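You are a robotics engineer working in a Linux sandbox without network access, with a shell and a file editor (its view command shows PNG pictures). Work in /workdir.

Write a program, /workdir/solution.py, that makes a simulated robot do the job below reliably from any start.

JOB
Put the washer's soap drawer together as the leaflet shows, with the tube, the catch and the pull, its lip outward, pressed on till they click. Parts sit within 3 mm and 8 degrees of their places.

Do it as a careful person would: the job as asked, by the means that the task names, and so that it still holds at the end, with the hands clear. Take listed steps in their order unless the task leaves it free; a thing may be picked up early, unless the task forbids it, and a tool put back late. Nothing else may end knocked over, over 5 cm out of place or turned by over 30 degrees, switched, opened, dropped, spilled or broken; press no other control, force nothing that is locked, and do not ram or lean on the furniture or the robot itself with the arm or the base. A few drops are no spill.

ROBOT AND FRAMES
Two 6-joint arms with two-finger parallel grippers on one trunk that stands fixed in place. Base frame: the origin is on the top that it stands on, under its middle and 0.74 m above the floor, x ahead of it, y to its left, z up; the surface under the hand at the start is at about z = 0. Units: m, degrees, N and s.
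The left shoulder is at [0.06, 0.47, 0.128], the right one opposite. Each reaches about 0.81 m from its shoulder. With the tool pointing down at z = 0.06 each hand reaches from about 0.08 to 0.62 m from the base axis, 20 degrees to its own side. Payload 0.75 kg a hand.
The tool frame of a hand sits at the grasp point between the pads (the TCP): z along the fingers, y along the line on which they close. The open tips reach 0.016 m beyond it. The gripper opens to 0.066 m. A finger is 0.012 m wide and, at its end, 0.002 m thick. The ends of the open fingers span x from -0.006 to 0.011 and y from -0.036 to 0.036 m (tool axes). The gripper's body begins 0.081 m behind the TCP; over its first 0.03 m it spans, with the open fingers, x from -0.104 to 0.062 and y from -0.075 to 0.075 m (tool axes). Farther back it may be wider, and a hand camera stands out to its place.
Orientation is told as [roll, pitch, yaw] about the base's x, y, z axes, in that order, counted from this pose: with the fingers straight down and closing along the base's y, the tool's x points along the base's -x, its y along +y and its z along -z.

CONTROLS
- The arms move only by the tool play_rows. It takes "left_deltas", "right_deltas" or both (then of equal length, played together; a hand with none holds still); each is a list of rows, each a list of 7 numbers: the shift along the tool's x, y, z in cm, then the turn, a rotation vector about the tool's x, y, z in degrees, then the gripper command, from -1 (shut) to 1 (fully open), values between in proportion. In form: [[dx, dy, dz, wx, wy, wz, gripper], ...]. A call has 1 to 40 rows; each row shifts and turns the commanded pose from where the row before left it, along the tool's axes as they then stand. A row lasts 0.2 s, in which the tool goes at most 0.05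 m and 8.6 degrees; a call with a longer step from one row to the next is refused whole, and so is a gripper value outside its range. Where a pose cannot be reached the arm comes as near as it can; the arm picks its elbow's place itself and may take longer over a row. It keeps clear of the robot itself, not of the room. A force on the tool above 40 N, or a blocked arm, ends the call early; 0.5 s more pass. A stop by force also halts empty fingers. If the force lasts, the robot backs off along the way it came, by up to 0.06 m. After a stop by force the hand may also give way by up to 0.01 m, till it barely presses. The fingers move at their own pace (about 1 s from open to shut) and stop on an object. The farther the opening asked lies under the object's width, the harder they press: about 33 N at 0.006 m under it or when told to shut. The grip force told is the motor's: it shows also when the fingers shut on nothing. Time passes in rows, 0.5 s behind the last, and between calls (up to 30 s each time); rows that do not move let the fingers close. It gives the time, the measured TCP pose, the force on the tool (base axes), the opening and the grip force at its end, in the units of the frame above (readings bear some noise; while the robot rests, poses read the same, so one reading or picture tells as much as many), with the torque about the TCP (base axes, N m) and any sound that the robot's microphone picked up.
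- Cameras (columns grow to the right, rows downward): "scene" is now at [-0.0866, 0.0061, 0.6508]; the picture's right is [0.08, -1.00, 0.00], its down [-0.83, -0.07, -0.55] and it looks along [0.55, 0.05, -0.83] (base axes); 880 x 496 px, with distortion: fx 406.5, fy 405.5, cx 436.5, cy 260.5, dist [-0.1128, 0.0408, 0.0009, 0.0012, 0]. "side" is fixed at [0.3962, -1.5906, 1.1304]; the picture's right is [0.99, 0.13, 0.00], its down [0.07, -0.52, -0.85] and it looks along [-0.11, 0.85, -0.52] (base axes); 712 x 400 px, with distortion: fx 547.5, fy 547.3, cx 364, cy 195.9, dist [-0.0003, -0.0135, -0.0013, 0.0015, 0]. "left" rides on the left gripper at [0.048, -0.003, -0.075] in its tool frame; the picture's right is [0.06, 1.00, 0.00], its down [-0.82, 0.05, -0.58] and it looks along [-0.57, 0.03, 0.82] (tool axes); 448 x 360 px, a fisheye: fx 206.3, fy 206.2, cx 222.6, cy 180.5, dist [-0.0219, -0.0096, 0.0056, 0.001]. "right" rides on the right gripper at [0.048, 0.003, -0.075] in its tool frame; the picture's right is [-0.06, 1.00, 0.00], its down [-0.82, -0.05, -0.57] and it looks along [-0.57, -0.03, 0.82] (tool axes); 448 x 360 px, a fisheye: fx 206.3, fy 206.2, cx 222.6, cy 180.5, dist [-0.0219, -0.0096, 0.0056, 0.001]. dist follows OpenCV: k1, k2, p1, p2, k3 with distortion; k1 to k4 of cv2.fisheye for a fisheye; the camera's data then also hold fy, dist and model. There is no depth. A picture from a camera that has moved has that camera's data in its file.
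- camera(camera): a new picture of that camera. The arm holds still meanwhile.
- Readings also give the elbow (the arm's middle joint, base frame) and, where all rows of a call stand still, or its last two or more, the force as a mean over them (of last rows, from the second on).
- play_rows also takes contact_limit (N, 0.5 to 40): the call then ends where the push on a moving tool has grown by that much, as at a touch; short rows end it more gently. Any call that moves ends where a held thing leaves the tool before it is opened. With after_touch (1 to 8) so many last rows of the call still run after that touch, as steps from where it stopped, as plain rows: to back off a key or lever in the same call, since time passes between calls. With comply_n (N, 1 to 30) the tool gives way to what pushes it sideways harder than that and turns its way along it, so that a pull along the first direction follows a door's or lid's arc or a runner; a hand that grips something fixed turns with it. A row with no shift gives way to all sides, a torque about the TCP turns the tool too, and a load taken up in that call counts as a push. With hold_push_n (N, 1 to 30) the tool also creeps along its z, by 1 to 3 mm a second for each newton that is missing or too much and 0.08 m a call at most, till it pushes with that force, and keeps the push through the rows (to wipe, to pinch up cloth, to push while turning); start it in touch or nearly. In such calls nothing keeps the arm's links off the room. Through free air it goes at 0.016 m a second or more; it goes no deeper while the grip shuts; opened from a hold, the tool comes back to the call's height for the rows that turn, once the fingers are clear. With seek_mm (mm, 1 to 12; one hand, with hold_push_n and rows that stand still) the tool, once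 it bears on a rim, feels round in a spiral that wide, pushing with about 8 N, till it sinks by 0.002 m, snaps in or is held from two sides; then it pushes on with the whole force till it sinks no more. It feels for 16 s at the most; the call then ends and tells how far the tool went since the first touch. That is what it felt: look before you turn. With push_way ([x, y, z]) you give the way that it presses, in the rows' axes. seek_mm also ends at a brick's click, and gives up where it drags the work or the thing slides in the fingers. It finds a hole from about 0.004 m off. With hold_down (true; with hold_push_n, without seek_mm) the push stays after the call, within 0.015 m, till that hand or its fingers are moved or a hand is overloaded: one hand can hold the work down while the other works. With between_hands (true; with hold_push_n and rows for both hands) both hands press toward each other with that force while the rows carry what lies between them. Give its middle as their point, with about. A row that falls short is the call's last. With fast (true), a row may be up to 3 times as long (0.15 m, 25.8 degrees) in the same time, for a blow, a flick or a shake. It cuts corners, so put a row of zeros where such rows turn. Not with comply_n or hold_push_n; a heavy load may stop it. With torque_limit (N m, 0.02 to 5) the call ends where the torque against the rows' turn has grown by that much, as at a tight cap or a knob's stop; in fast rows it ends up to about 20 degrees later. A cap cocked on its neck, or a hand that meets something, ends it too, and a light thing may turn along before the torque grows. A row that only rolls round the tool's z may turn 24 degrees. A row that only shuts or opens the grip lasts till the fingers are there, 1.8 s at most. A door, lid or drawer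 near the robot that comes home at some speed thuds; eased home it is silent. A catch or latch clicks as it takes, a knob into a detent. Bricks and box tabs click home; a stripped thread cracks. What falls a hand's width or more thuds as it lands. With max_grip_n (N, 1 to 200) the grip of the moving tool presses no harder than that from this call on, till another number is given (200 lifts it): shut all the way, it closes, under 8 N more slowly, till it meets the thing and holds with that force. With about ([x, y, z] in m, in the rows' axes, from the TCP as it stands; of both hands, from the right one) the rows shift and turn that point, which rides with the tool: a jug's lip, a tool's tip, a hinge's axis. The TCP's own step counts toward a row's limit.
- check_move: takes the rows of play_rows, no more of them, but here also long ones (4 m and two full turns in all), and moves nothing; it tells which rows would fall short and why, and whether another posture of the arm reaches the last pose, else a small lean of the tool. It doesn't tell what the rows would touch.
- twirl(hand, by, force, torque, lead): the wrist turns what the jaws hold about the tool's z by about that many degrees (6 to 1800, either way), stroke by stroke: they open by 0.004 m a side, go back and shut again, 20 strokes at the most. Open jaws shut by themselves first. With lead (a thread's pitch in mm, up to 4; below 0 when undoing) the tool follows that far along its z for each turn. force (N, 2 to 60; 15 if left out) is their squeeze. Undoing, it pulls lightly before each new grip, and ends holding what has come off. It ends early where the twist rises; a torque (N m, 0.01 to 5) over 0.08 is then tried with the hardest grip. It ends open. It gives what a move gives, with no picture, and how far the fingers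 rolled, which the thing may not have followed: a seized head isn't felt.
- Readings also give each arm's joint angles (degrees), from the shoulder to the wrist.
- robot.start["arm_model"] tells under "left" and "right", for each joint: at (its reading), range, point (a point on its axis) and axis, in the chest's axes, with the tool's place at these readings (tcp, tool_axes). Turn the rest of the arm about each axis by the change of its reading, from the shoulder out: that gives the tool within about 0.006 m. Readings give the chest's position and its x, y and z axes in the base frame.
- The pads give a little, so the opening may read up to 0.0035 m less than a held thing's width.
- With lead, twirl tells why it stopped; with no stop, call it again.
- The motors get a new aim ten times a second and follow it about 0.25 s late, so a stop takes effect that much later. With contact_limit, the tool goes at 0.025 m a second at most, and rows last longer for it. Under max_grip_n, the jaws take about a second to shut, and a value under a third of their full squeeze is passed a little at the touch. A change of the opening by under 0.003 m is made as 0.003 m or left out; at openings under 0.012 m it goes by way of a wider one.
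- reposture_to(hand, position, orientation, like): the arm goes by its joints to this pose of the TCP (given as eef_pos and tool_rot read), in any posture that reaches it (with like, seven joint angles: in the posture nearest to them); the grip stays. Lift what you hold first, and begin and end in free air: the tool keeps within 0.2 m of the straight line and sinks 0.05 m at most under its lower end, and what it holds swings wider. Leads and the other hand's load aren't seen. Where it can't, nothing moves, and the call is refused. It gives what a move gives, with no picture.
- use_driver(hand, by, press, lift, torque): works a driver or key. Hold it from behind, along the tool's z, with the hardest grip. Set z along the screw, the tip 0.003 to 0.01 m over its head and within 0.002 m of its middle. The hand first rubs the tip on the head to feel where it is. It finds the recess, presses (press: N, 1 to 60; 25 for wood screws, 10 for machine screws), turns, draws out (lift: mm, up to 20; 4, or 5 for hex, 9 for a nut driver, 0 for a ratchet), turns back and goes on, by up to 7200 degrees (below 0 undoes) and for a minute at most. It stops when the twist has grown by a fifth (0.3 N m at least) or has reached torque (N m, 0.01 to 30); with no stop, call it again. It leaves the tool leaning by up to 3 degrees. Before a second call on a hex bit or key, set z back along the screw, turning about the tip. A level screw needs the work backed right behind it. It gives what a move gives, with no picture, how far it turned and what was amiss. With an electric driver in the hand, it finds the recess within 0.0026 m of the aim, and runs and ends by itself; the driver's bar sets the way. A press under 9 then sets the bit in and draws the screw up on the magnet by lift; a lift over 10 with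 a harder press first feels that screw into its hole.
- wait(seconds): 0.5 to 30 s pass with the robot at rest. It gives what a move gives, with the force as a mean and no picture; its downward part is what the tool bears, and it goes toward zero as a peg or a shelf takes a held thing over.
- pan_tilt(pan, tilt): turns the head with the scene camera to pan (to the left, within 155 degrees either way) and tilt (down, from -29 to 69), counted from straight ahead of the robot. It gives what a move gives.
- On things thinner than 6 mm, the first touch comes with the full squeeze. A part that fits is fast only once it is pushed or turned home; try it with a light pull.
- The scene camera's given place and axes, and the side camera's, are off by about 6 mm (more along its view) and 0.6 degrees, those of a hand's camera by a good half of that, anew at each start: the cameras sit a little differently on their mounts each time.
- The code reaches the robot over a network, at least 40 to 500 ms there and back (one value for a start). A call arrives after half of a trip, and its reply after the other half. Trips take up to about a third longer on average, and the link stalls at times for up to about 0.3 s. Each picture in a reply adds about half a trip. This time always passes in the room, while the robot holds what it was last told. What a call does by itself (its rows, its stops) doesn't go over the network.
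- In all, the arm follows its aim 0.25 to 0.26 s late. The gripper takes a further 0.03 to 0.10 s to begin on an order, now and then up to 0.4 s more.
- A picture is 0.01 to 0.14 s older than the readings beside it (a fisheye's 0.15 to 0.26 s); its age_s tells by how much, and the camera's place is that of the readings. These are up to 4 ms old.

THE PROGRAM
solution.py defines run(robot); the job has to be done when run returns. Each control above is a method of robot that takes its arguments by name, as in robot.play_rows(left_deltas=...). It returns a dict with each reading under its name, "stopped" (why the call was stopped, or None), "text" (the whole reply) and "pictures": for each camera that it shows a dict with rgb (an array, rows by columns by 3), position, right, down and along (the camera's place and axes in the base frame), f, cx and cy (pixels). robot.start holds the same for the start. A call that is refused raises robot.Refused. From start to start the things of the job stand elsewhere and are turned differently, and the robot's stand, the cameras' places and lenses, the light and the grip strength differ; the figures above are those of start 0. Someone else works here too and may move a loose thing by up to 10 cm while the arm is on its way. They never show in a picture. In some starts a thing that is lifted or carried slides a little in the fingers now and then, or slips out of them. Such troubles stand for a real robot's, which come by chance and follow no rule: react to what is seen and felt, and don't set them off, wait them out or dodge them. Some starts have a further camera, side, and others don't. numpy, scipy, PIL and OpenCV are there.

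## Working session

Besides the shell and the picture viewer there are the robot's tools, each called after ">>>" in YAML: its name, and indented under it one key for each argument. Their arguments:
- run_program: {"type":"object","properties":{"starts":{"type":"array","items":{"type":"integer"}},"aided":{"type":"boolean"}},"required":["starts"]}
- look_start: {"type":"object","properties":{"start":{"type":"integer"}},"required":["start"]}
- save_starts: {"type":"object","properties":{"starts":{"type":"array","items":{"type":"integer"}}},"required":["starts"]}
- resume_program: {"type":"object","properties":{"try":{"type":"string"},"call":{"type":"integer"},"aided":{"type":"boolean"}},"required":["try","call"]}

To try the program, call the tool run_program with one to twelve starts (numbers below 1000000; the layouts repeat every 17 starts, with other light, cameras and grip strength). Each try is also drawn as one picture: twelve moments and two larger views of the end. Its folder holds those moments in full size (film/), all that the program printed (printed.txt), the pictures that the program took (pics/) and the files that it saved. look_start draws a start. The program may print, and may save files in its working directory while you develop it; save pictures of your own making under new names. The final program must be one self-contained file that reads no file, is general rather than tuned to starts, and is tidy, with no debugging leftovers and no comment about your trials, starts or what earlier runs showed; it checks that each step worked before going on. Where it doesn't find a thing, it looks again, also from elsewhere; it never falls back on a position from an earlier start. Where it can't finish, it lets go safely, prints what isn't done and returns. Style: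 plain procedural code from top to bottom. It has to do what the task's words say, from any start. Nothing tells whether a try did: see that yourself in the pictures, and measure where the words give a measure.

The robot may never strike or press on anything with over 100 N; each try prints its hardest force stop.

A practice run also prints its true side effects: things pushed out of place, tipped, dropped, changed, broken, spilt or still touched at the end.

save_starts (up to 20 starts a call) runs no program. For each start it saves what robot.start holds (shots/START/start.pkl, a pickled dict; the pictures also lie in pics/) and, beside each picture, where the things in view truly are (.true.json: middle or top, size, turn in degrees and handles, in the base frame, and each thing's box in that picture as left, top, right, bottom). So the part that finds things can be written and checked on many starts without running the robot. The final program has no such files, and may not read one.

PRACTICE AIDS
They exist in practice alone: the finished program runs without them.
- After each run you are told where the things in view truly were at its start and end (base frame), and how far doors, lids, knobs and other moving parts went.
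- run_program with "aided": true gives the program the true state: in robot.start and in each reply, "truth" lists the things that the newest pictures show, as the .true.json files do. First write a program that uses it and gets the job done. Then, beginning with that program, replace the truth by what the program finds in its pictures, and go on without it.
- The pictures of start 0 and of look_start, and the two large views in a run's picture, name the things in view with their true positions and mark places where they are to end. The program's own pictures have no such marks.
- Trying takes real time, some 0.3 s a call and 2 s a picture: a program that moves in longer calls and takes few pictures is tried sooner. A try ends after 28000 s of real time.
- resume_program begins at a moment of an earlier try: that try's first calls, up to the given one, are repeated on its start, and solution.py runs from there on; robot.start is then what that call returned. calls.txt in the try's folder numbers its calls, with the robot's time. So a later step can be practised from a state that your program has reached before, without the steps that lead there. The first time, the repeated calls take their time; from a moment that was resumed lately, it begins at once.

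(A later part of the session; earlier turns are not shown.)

View /workdir/pics/m0.png

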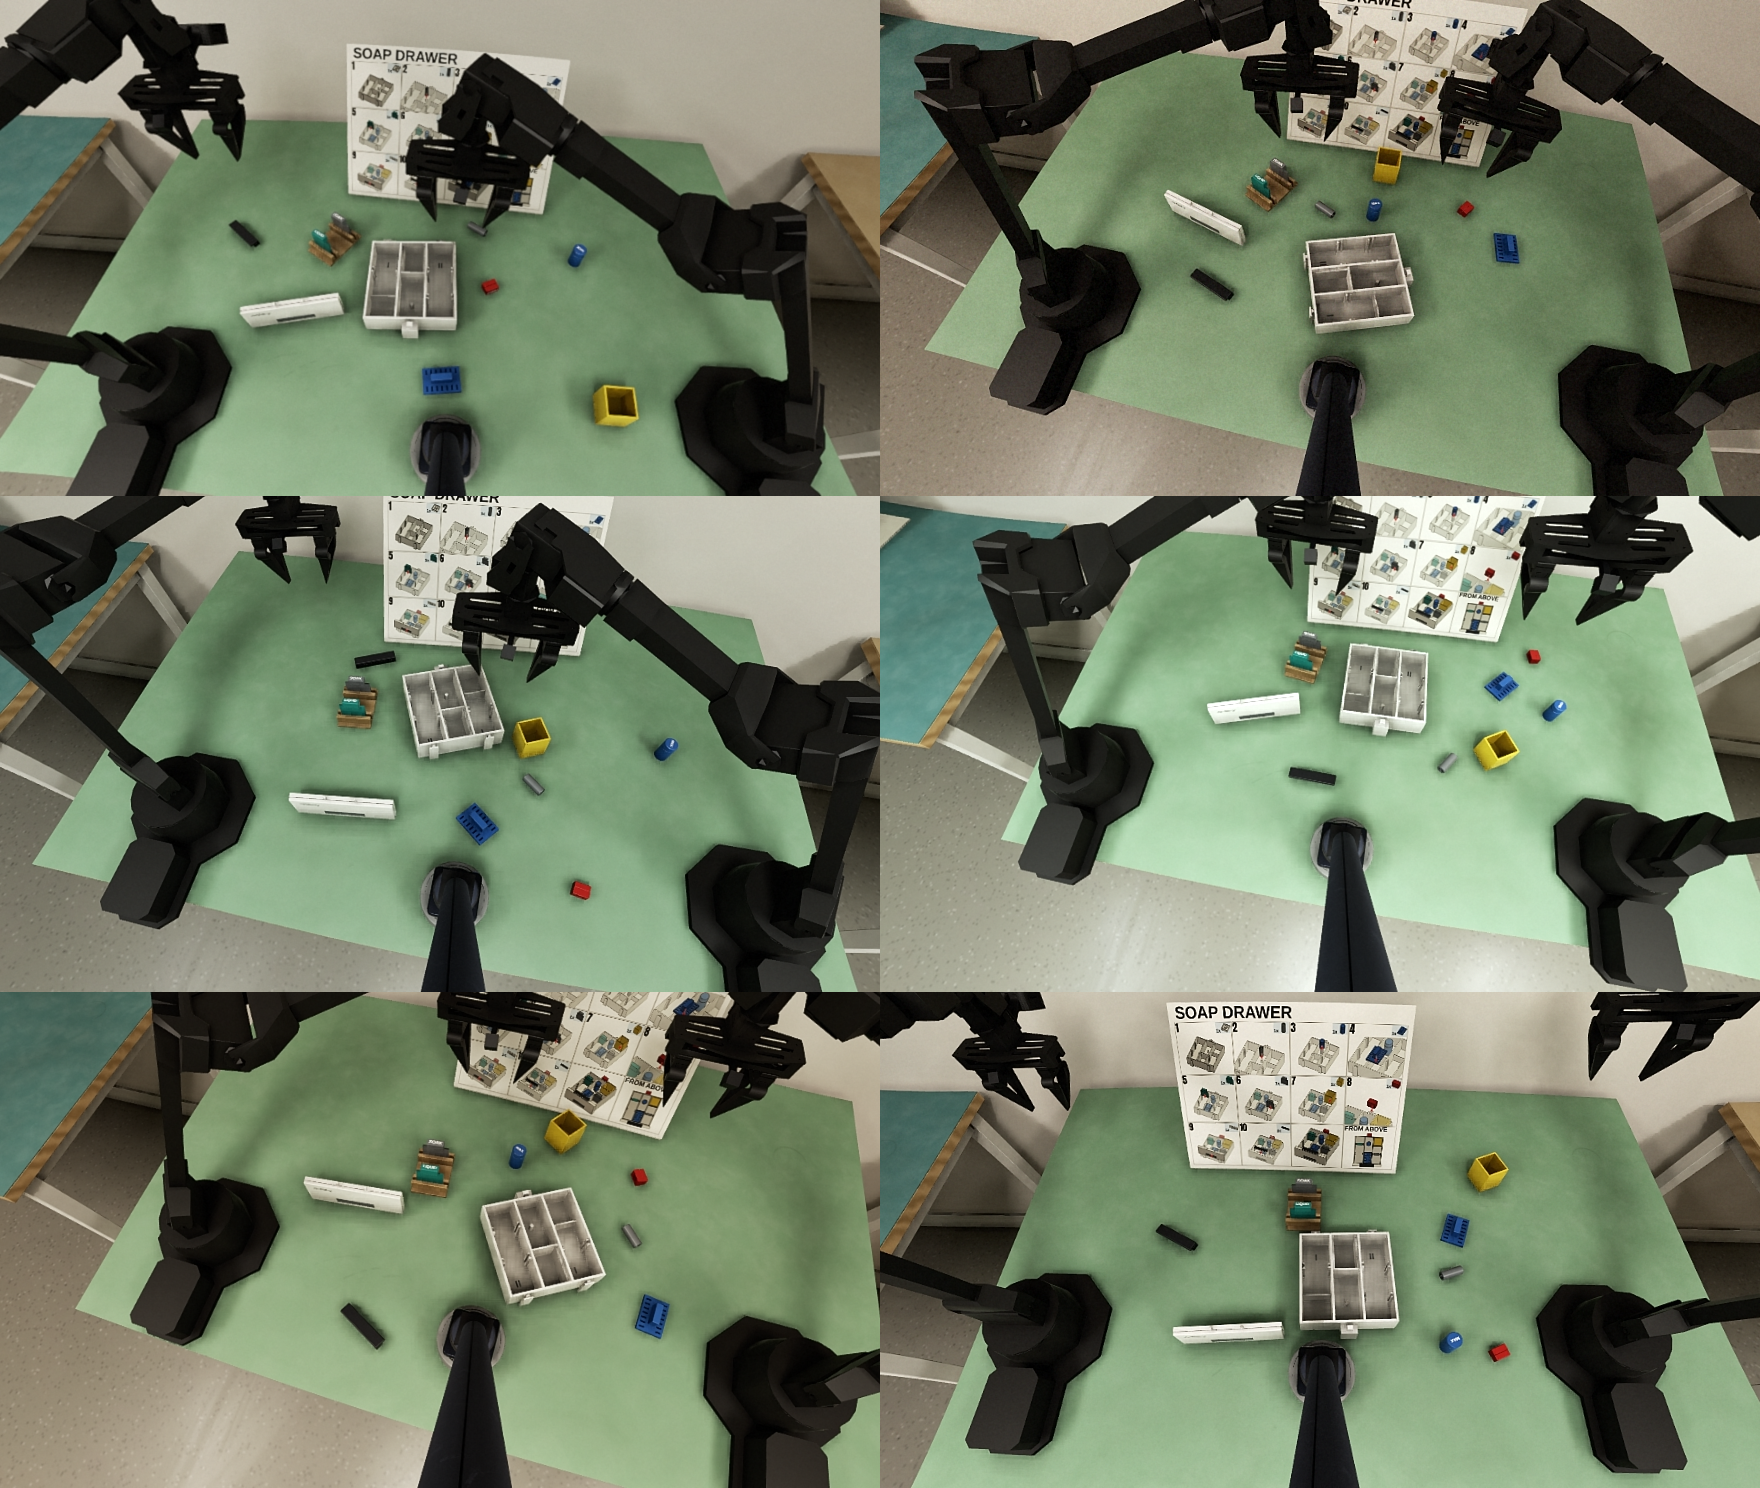

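View /workdir/pics/m1.png

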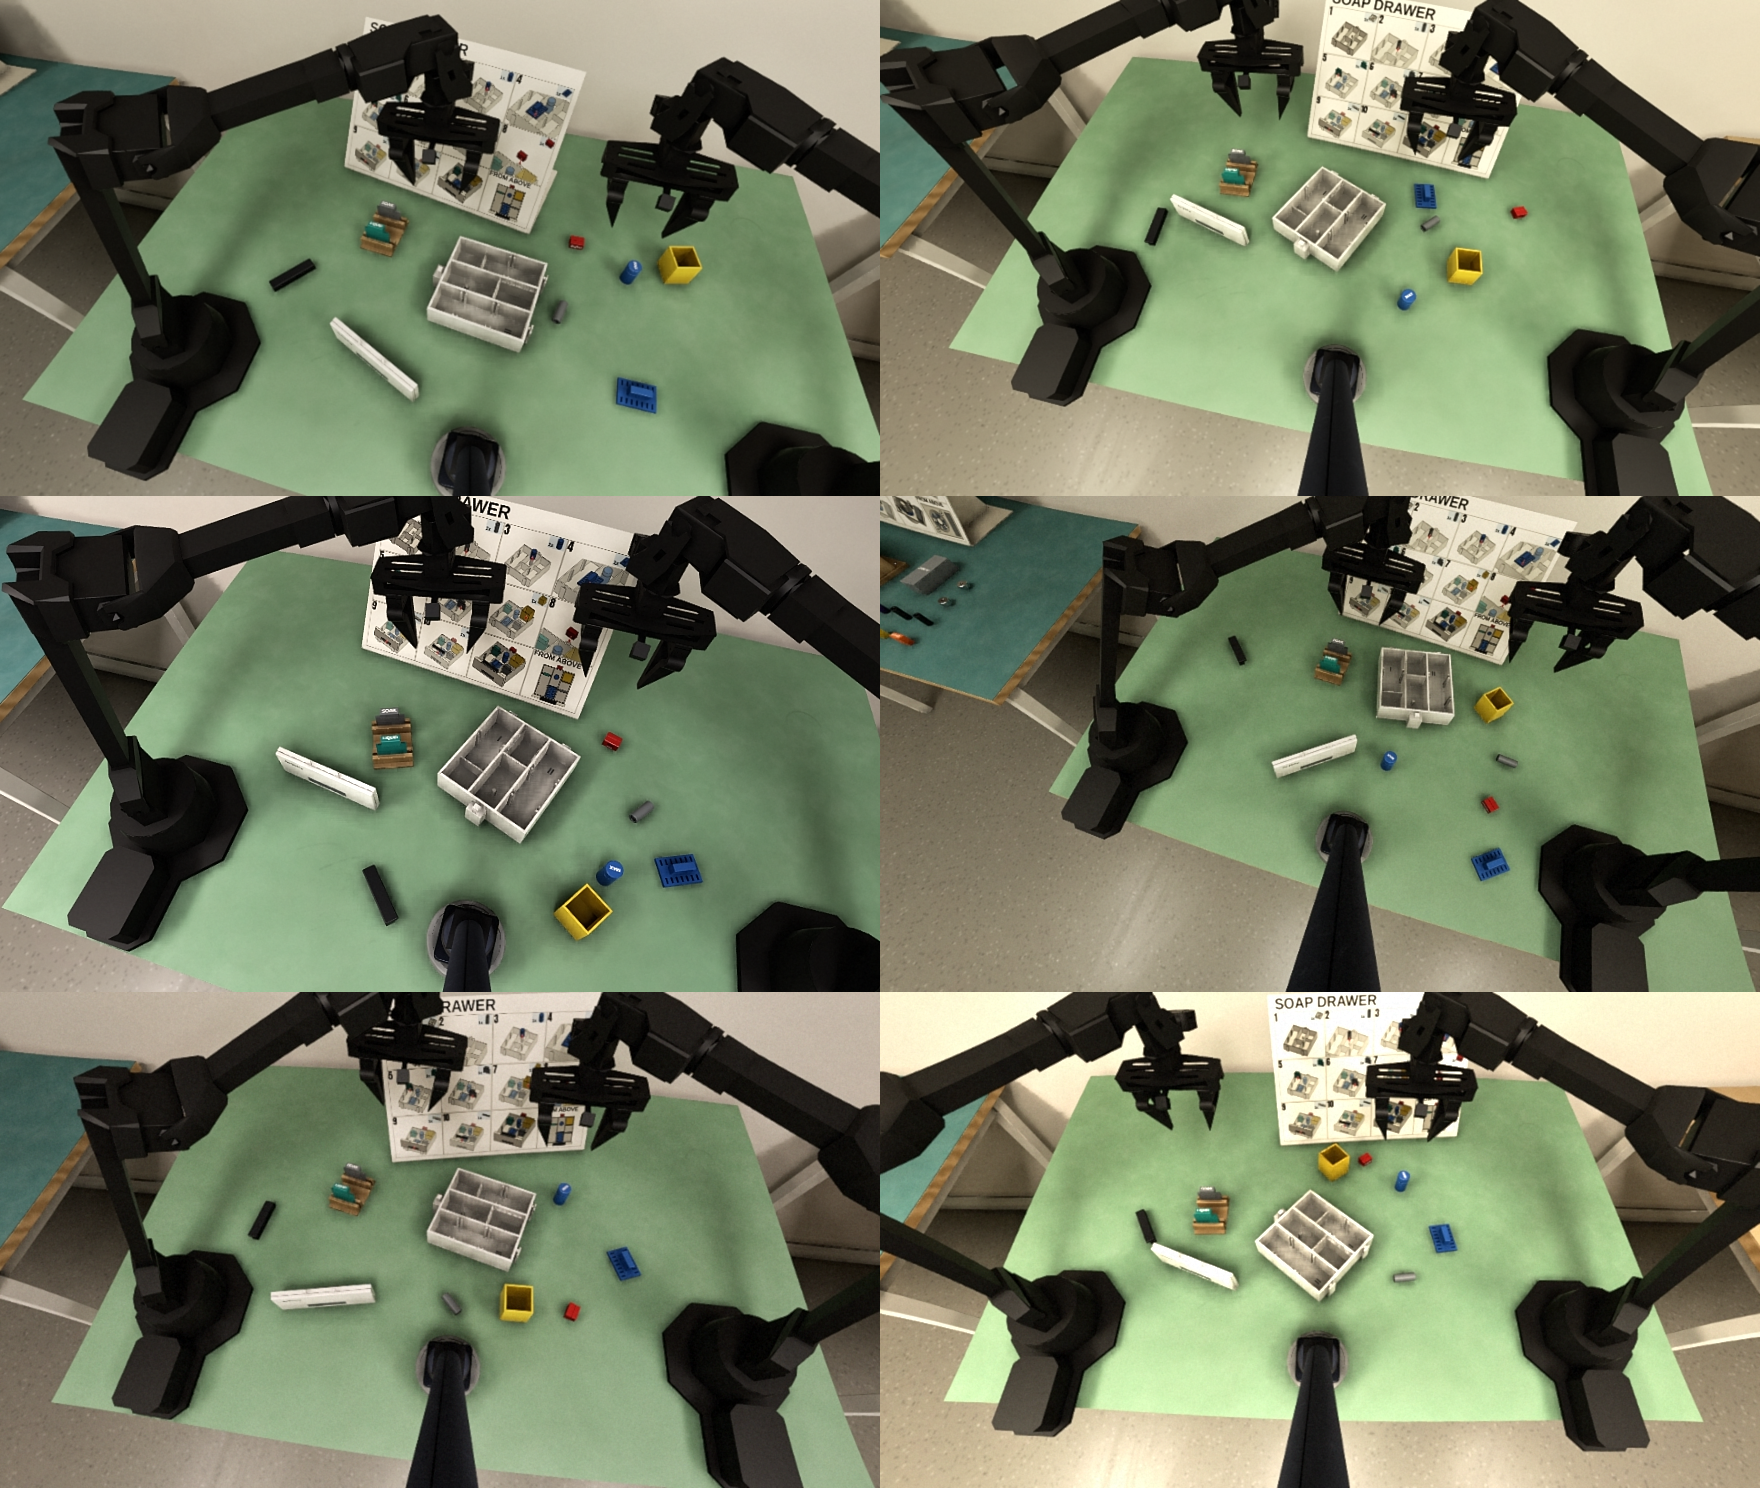

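View /workdir/pics/m2.png

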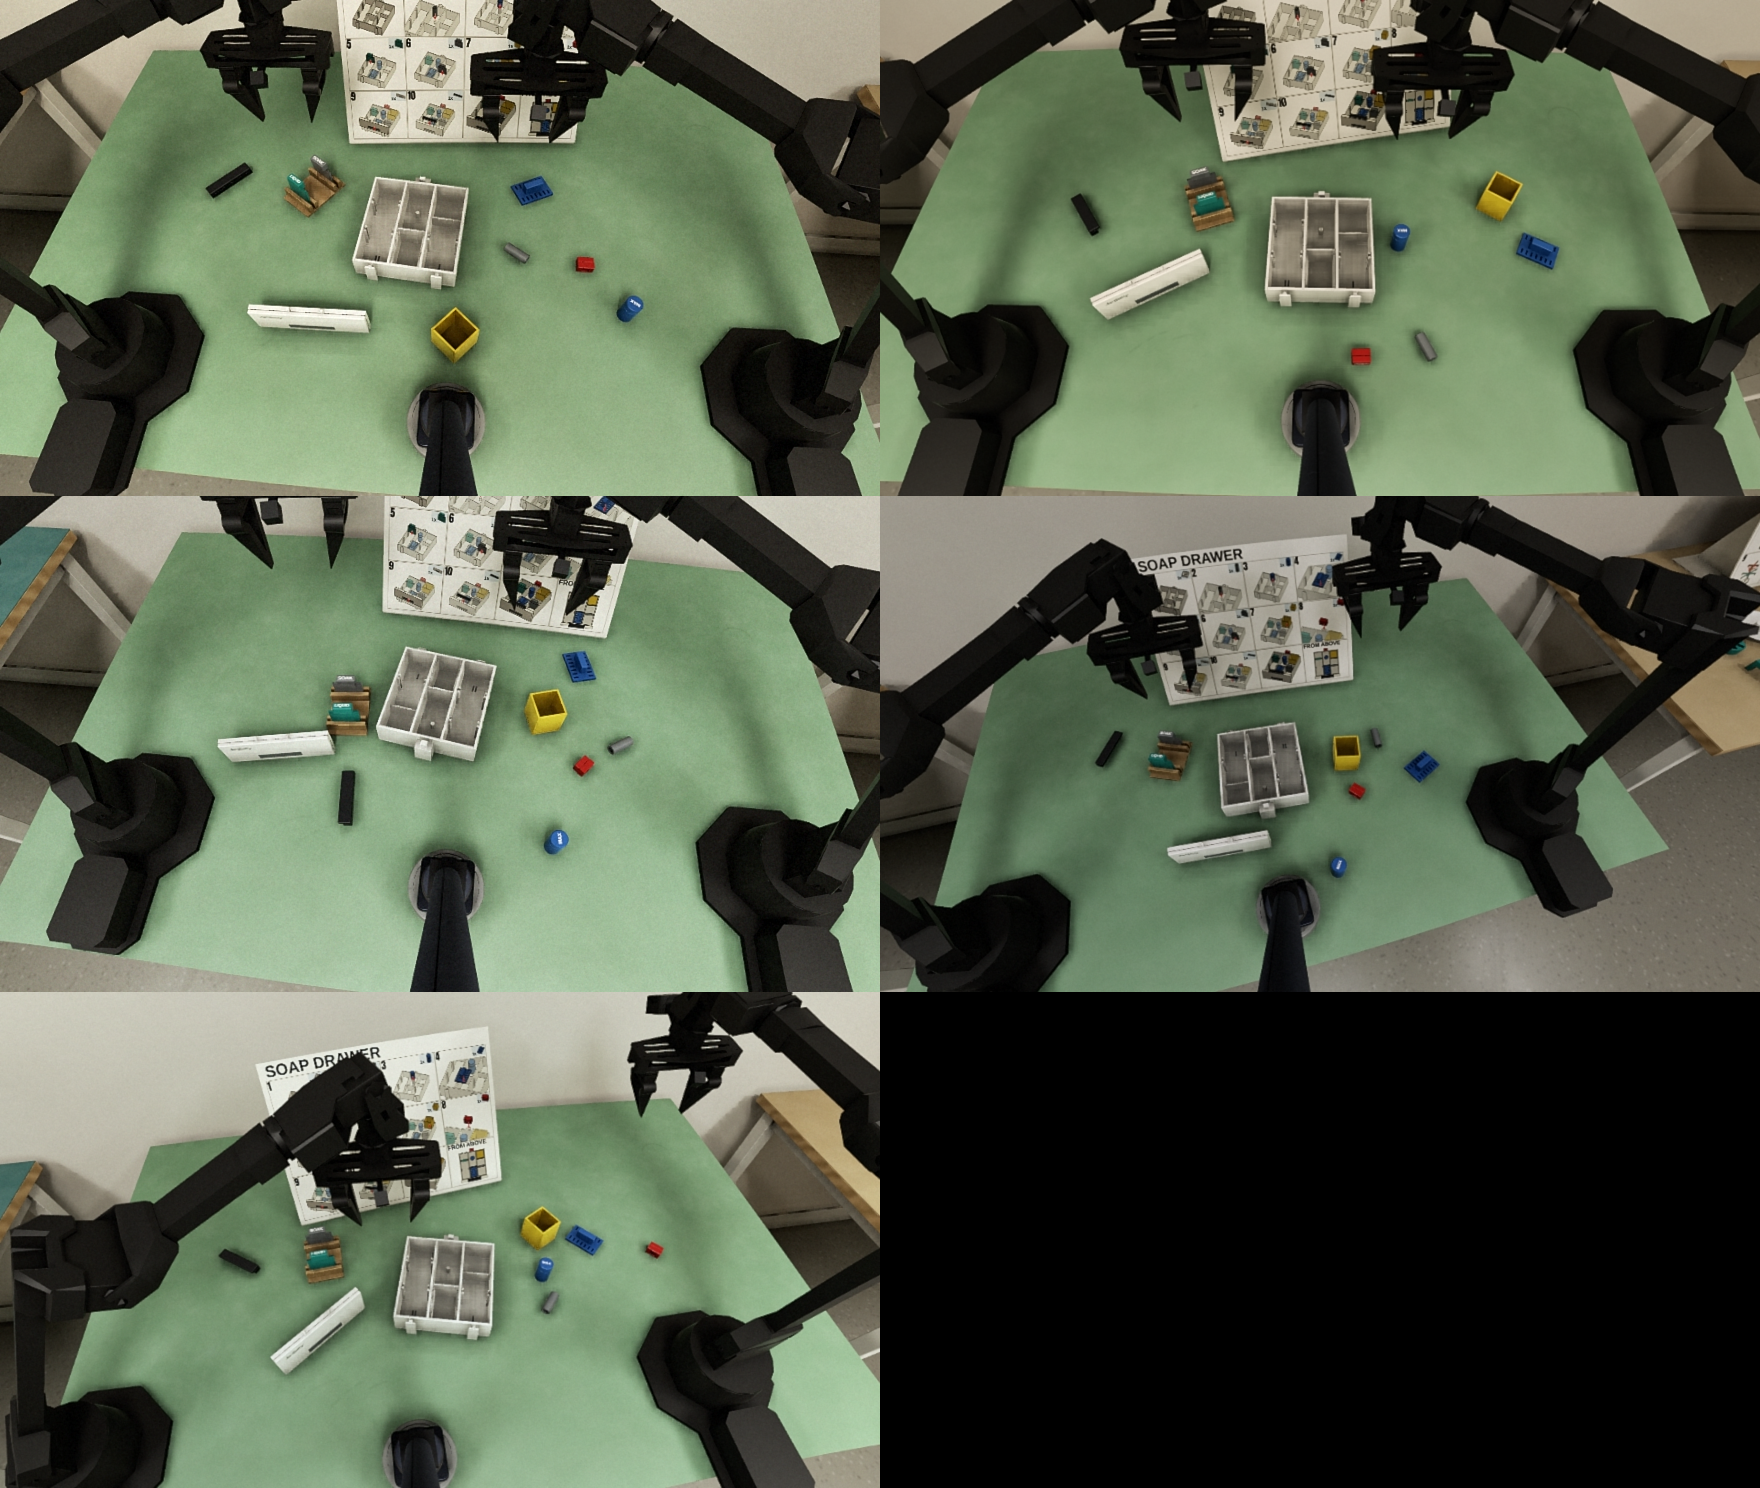

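```bash
mkdir -p /workdir/dev && cd /workdir && cat > dev/base0.py <<'EOF'
import numpy as np, pickle, time, os, sys
from scipy.spatial.transform import Rotation as Rot
R0=np.diag([-1.,1,-1])
def rpy(r,p,y): return Rot.from_euler('xyz',[r,p,y],degrees=True).as_matrix()@R0
def torpy(R): return Rot.from_matrix(R@R0).as_euler('xyz',degrees=True)
class S: pass
s=S()
def init(robot):
    s.robot=robot; s.last=robot.start; s.grip={'left':1,'right':1}; s.log=[]
def pose(h): return np.array(s.last[h+'_eef_pos']), rpy(*s.last[h+'_tool_rot'])
def rows_to(p0,Ra,p1,Rb,g,step=0.03,ang=7):
    rv=Rot.from_matrix(Ra.T@Rb).as_rotvec()
    n=int(max(1,np.ceil(np.linalg.norm(p1-p0)/step),np.ceil(np.degrees(np.linalg.norm(rv))/ang)))
    rows=[];R=Ra
    for i in range(n):
        rows.append([*(R.T@(p1-p0)/n*100),*np.degrees(rv/n),g]); R=R@Rot.from_rotvec(rv/n).as_matrix()
    return [[float(v) for v in r] for r in rows]
def play(h,rows,**k):
    for i in range(0,len(rows),40):
        s.last=s.robot.play_rows(**{h+'_deltas':rows[i:i+40]},**k)
    return s.last
def go(h,p,R,**k):
    p0,Ra=pose(h)
    r=play(h,rows_to(p0,Ra,np.array(p,float),R,s.grip[h]),**k)
    p1,Rb=pose(h)
    print(h,'go',np.round(p,4),'err mm',np.round((p1-p)*1000,1),'rot err',np.round(Rot.from_matrix(Rb@R.T).as_rotvec(degrees=True),1),r['stopped'],r[h+'_ft_force'],list(r.get('pictures',{})))
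    return r
def snap(c,tag=''):
    r=s.robot.camera(camera=c)
    d=dict(r); d['tag']=tag; d['cam']=c; d['last']={k:v for k,v in s.last.items() if k!='pictures'}
    s.log.append(d); return r
def dump(): pickle.dump(s.log,open('log.pkl','wb'))
EOF
cat > dev/e1.py <<'EOF'
def run(robot):
    init(robot)
    print(os.getcwd(), os.listdir('.'), sys.version, os.cpu_count())
    print(robot.start.get('truth'))
    h='right'
    go('left',[0.25,0.40,0.25],rpy(0,0,0))
    print(s.last['text']); print(list(s.last))
    # leaflet
    for z,x in [(0.27,0.49),(0.19,0.45),(0.11,0.41)]:
        for y in [0.17,0.07,-0.03,-0.13]:
            go(h,[x,y,z],rpy(0,-20,0))
            r=snap(h,'leaf')
    print(r['text']); print(list(r))
    go(h,[0.3,-0.3,0.25],rpy(0,0,0))
    for i in range(3):
        play(h,[[0,0,0,0,0,0,1]]); print(pose(h)[0],s.last[h+'_tool_rot'],s.last['clock'])
    for i in range(10):
        play(h,[[0.1,0,0,0,0,0,1]]); print(pose(h)[0],s.last[h+'_tool_rot'],s.last[h+'_ft_force'])
    for i in range(10):
        play(h,[[-0.1,0,0,0,0,0,1]]); print(pose(h)[0],s.last[h+'_tool_rot'],s.last[h+'_ft_force'])
    snap('scene')
    dump()
EOF
cat dev/base0.py dev/e1.py > solution.py
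```

```text
(no output)
```

>>> run_program:
  starts: [0]
  aided: true

```text
start 0: the program ran to its end; ended at 38 s after 50 calls; force stops 0; side effects: none; picture: runs/003_start0/film.png
truly, at the start (base frame, m): soap drawer body middle [0.274, 0.077, 0.022], turned 94.0 degrees; siphon cap middle [0.365, -0.229, 0.022], turned 48.0 degrees; softener cover middle [0.112, 0.013, 0.012], turned 8.0 degrees; liquid gate middle [0.349, 0.26, 0.033], turned -122.0 degrees; soak divider middle [0.395, 0.231, 0.033], turned -122.0 degrees; bleach cup middle [0.081, -0.255, 0.027], turned 88.0 degrees; drawer front middle [0.205, 0.278, 0.032], turned -76.0 degrees; siphon tube middle [0.426, -0.038, 0.008], turned 58.0 degrees; release catch middle [0.292, -0.064, 0.008], turned -63.0 degrees; drawer pull middle [0.378, 0.441, 0.007], turned -127.0 degrees; divider holder middle [0.372, 0.246, 0.011], turned -122.0 degrees; soap drawer leaflet middle [0.589, 0.029, 0.133], turned -94.0 degrees
truly, at the end (base frame, m): soap drawer body middle [0.274, 0.077, 0.022], turned 94.0 degrees; siphon cap middle [0.365, -0.229, 0.022], turned 48.0 degrees; softener cover middle [0.112, 0.013, 0.012], turned 8.0 degrees; liquid gate middle [0.349, 0.26, 0.033], turned -122.0 degrees; soak divider middle [0.395, 0.231, 0.033], turned -122.0 degrees; bleach cup middle [0.081, -0.255, 0.027], turned 88.0 degrees; drawer front middle [0.205, 0.278, 0.032], turned -76.0 degrees; siphon tube middle [0.426, -0.038, 0.008], turned 58.0 degrees; release catch middle [0.292, -0.064, 0.008], turned -63.0 degrees; drawer pull middle [0.378, 0.441, 0.007], turned -127.0 degrees; divider holder middle [0.372, 0.246, 0.011], turned -122.0 degrees
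7] rot err [-0.9 18.9  0.4] None [1.7, 3.8, 0.7] []
right go [ 0.49 -0.13  0.27] err mm [ 0.  -0.8 -0.7] rot err [ 0.2  1.  -0.4] None [-0.9, -0.8, -0.8] []
right go [0.45 0.17 0.19] err mm [  34.8 -275.6   85.8] rot err [ 1.6 -0.6 -0.1] None [-1.4, -0.7, 0.1] []
right go [0.45 0.07 0.19] err mm [  33.4 -169.8   73.3] rot err [ 0.7  0.2 -0.2] None [0.5, -0.9, 0.5] []
right go [ 0.45 -0.03  0.19] err mm [-0.9 -1.4  2.5] rot err [ 0.1 -0.3  0.2] None [-4.3, -4.9, -2.6] []
right go [ 0.45 -0.13  0.19] err mm [ 2.1  2.8 -8.7] rot err [-0.4  0.2 -0.2] None [3.5, 4.1, 0.8] []
right go [0.41 0.17 0.11] err mm [  21.1 -160.5   48.5] rot err [ 0.5 -0.4 -0.4] None [0.0, -0.4, 1.4] []
right go [0.41 0.07 0.11] err mm [ 20.8 -59.1  45.7] rot err [ 0.6 -0.5 -0.5] None [-0.6, -2.1, -0.3] []
right go [ 0.41 -0.03  0.11] err mm [ -4.1   3.6 -12.1] rot err [-1.1  0.9  1. ] None [3.2, 3.8, -0.2] []
right go [ 0.41 -0.13  0.11] err mm [ 0.5 -0.3  2.1] rot err [ 0.2 -0.2 -0.8] None [2.2, 2.6, 0.3] []
taken
['stopped', 'text', 'taken', 'truth', 'pictures']
right go [ 0.3  -0.3   0.25] err mm [-0.3 -2.9  0.6] rot err [ 0.8 -0.6  0.5] None [0.8, 1.0, 0.3] []
[ 0.2992 -0.3033  0.251 ] [0.8, -0.5, 0.5] 20.5
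[ 0.2992 -0.3034  0.251 ] [0.8, -0.5, 0.5] 21.4
[ 0.2991 -0.3034  0.2511] [0.8, -0.5, 0.5] 22.1
[ 0.2987 -0.3036  0.2521] [0.9, -0.6, 0.5] [1.9, 1.5, 0.8]
[ 0.2987 -0.3037  0.2521] [0.9, -0.6, 0.5] [1.2, 1.4, 0.3]
[ 0.2985 -0.3039  0.2524] [0.9, -0.7, 0.5] [2.2, 1.2, 0.4]
[ 0.2976 -0.3045  0.2525] [0.9, -0.7, 0.5] [2.2, 1.3, 1.5]
[ 0.2974 -0.3047  0.2521] [0.9, -0.6, 0.5] [1.3, 0.8, 0.8]
[ 0.2964 -0.305   0.2525] [1.0, -0.7, 0.4] [2.9, 0.8, 1.5]
[ 0.296  -0.3052  0.252 ] [0.9, -0.7, 0.4] [2.5, 1.7, 1.0]
[ 0.2947 -0.3052  0.2514] [0.9, -0.6, 0.4] [2.5, 0.6, 1.0]
[ 0.2935 -0.3058  0.2518] [0.9, -0.6, 0.4] [2.8, 1.2, 1.3]
[ 0.2925 -0.3046  0.2523] [0.9, -0.7, 0.5] [1.9, 0.8, 1.6]
[ 0.2921 -0.3048  0.2519] [0.9, -0.6, 0.5] [1.5, 2.0, 2.3]
[ 0.2921 -0.3048  0.2519] [0.9, -0.6, 0.5] [0.2, 0.5, -0.4]
[ 0.2921 -0.3048  0.252 ] [0.9, -0.6, 0.5] [-0.1, -0.2, -0.1]
[ 0.2921 -0.3048  0.252 ] [0.9, -0.7, 0.5] [0.2, -0.4, 0.0]
[ 0.2923 -0.3049  0.2521] [0.9, -0.7, 0.6] [-1.5, -1.1, -1.0]
[ 0.293  -0.3055  0.2518] [0.9, -0.6, 0.5] [-1.9, -0.7, -1.3]
[ 0.2937 -0.3063  0.2519] [0.9, -0.6, 0.5] [-2.0, -1.3, -1.1]
[ 0.2945 -0.3057  0.2513] [0.9, -0.6, 0.5] [-1.3, 0.1, -1.6]
[ 0.2957 -0.3055  0.2511] [0.8, -0.5, 0.5] [-1.6, -1.1, -1.6]
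[ 0.2968 -0.3054  0.2511] [0.8, -0.5, 0.5] [-3.0, -1.9, -1.6]
```

```bash
cd /workdir/runs/003_start0; ls . pics film; head -c 3500 printed.txt; head -20 calls.txt
```

```text
.:
calls.txt
film
film.png
log.pkl
pics
printed.txt
solution.py

film:
00_0s.png
01_6s.png
02_6s.png
03_12s.png
04_17s.png
05_23s.png
06_23s.png
07_28s.png
08_34s.png
09_38s.png
10_38s.png
11_38s.png

pics:
000_left.json
000_left.png
000_right.json
000_right.png
000_scene.json
000_scene.png
000_side.json
000_side.png
003_right.json
003_right.png
005_right.json
005_right.png
007_right.json
007_right.png
010_right.json
010_right.png
012_right.json
012_right.png
014_right.json
014_right.png
016_right.json
016_right.png
019_right.json
019_right.png
021_right.json
021_right.png
023_right.json
023_right.png
025_right.json
025_right.png
028_right.json
028_right.png
056_scene.json
056_scene.png
/workdir/runs/003_start0 ['.link', 'solution.py', 'printed.txt', 'pics'] 3.13.15 (main, Aug  5 2026, 12:25:43) [GCC 15.3.0] 2
[{'name': 'soap drawer body', 'centre': [0.274, 0.077, 0.022], 'size': [0.156, 0.183, 0.044], 'yaw': 94.0, 'tilt': 0, 'foot_top_z': [0.0, 0.044]}, {'name': 'siphon cap', 'centre': [0.365, -0.229, 0.022], 'size': [0.025, 0.025, 0.044], 'yaw': 48.0, 'tilt': 0, 'foot_top_z': [0.0, 0.044]}, {'name': 'softener cover', 'centre': [0.112, 0.013, 0.012], 'size': [0.043, 0.061, 0.024], 'yaw': 8.0, 'tilt': 0, 'foot_top_z': [0.0, 0.024]}, {'name': 'liquid gate', 'centre': [0.349, 0.26, 0.033], 'size': [0.047, 0.012, 0.056], 'yaw': -122.0, 'tilt': 2, 'foot_top_z': [0.005, 0.061]}, {'name': 'soak divider', 'centre': [0.395, 0.231, 0.033], 'size': [0.047, 0.012, 0.056], 'yaw': -122.0, 'tilt': 2, 'foot_top_z': [0.005, 0.061]}, {'name': 'bleach cup', 'centre': [0.081, -0.255, 0.027], 'size': [0.047, 0.047,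 0.054], 'yaw': 88.0, 'tilt': 0, 'foot_top_z': [0.0, 0.054]}, {'name': 'drawer front', 'centre': [0.205, 0.278, 0.032], 'size': [0.168, 0.014, 0.063], 'yaw': -76.0, 'tilt': 0, 'foot_top_z': [0.0, 0.063]}, {'name': 'siphon tube', 'centre': [0.426, -0.038, 0.008], 'size': [0.015, 0.015, 0.04], 'yaw': 58.0, 'tilt': 90, 'foot_top_z': [0.0, 0.015]}, {'name': 'release catch', 'centre': [0.292, -0.064, 0.008], 'size': [0.026, 0.015, 0.02], 'yaw': -63.0, 'tilt': 90, 'foot_top_z': [0.0, 0.015]}, {'name': 'drawer pull', 'centre': [0.378, 0.441, 0.007], 'size': [0.084, 0.02, 0.014], 'yaw': -127.0, 'tilt': 0, 'foot_top_z': [0.0, 0.014]}, {'name': 'divider holder', 'centre': [0.372, 0.246, 0.011], 'size': [0.064, 0.09, 0.022], 'yaw': -122.0, 'tilt': 0, 'foot_top_z': [0.0, 0.022]}, {'name': 'soap drawer leaflet', 'centre': [0.589, 0.029, 0.133], 'size': [0.42, 0.193, 0.265], 'yaw': -94.0, 'tilt': 0, 'foot_top_z': [0.0, 0.265]}]
left go [0.25 0.4  0.25] err mm [ 2.1 -2.4  0.9] rot err [ 0.1  0.1 -0.1] None [1.9, -0.7, 1.6] []
clock: 1.4
left_eef_pos: [0.2521, 0.3976, 0.2509]
left_tool_rot: [0.1, 0.1, -0.1]
left_ft_force: [1.9, -0.7, 1.6]
left_torque: [0.05, 0.01, 0.04]
left_gripper_width: 0.0661
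left_finger_force: 0.0
left_joint angles: [20.7, -28.9, 0.0, 112.9, -0.1, 96.1, 20.6]
left_elbow: [-0.0269, 0.5032, 0.4188]
right_eef_pos: [0.2884, -0.0021, 0.2184]
right_tool_rot: [-0.6, 0.2, 0.5]
right_ft_force: [1.9, 4.0, 0.8]
right_torque: [-0.06, 0.04, 0.02]
right_gripper_width: 0.0661
right_finger_force: 0.2
right_joint angles: [64.0, 40.5, 0.0, 29.9, 0.0, 110.2, 63.5]
right_elbow: [0.1652, -0.2539, 0.3172]
left joints allow a turn about the tool's z of: [190.0, -150.0]
chest position: [-0.0, -0.0, 0.1279]
chest axes: [[1.0, 0.0, 0.0], [0.0, 1.0, 0.0], [0.0, 0.0, 1.0]]
head pan, tilt: [4.7, 56.6]
['stopped', 'text', 'clock', 'left_eef_pos', 'left_tool_rot', 'left_ft_force', 'left_torque', 'left_gripper_width', 'left_finger_force', 'left_joint angles', 'left_elbow', 'right_eef_pos', 'right_tool_rot', 'right_ft_force', 'right_torque', 'right_gripper_width', 'right_finger_force', 'right_joint angles', 'right_elbow', "left joints allow a turn about the tool's z of", 'chest position', 'chest axes', 'head pan, tilt', 'truth', 'pictures']
right go [0.49 0.17 0.27] err mm [-196.8 -165.5  -51.7] rot err [-1.  19.9  0.3] None [0.6, 2.8, 0.9] []
right go [0.49 0.07 0.27] err mm [-196.7  -65.4  -49.7] rot err [-0.7 19.7  0.4] None [-0.5, 0.0, -0.3] []
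right go [ 0.49 -0.03  0.27] err mm [-186.5   31.6  -52.7] rot err [-0.9 18.9  0.4] None [1.7, 3.8, 0.7] []
1 1.4 s play_rows
2 2.3 s play_rows
3 2.4 s camera
4 3.2 s play_rows
5 3.3 s camera
6 4.1 s play_rows
7 4.2 s camera
8 6.4 s play_rows
9 6.5 s camera
10 7.6 s play_rows
11 7.7 s camera
12 8.5 s play_rows
13 8.6 s camera
14 10.0 s play_rows
15 10.1 s camera
16 11.5 s play_rows
17 11.6 s camera
18 13.4 s play_rows
19 13.5 s camera
20 14.3 s play_rows
```

```bash
cd /workdir; cat > dev/mont.py <<'EOF'
import sys,cv2,numpy as np
def mont(files,out,cols=3,scale=1.0,rot=False,crop=None):
    ims=[]
    for f in files:
        im=cv2.imread(f) if isinstance(f,str) else f
        if crop: im=im[crop[1]:crop[3],crop[0]:crop[2]]
        if rot: im=im[::-1,::-1]
        im=cv2.resize(im,None,fx=scale,fy=scale,interpolation=cv2.INTER_CUBIC if scale>1 else cv2.INTER_AREA)
        if isinstance(f,str): cv2.putText(im,f.split('/')[-1][:-4],(3,14),0,0.5,(0,255,255),1)
        ims.append(im)
    H=max(i.shape[0] for i in ims);W=max(i.shape[1] for i in ims)
    ims=[cv2.copyMakeBorder(i,0,H-i.shape[0],0,W-i.shape[1],0) for i in ims]
    while len(ims)%cols: ims.append(np.zeros_like(ims[0]))
    cv2.imwrite(out,np.vstack([np.hstack(ims[j:j+cols]) for j in range(0,len(ims),cols)]))
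if __name__=='__main__':
    import argparse
    a=argparse.ArgumentParser();a.add_argument('files',nargs='+');a.add_argument('-o',default='/workdir/pics/m.png');a.add_argument('-c',type=int,default=3);a.add_argument('-s',type=float,default=1);a.add_argument('-r',action='store_true');a.add_argument('--crop',type=int,nargs=4)
    a=a.parse_args();mont(a.files,a.o,a.c,a.s,a.r,a.crop)
EOF
python3 dev/mont.py runs/003_start0/pics/0{10,19,25,28}_right.png -r -c 2 -s 2
```

```text
(no output)
```

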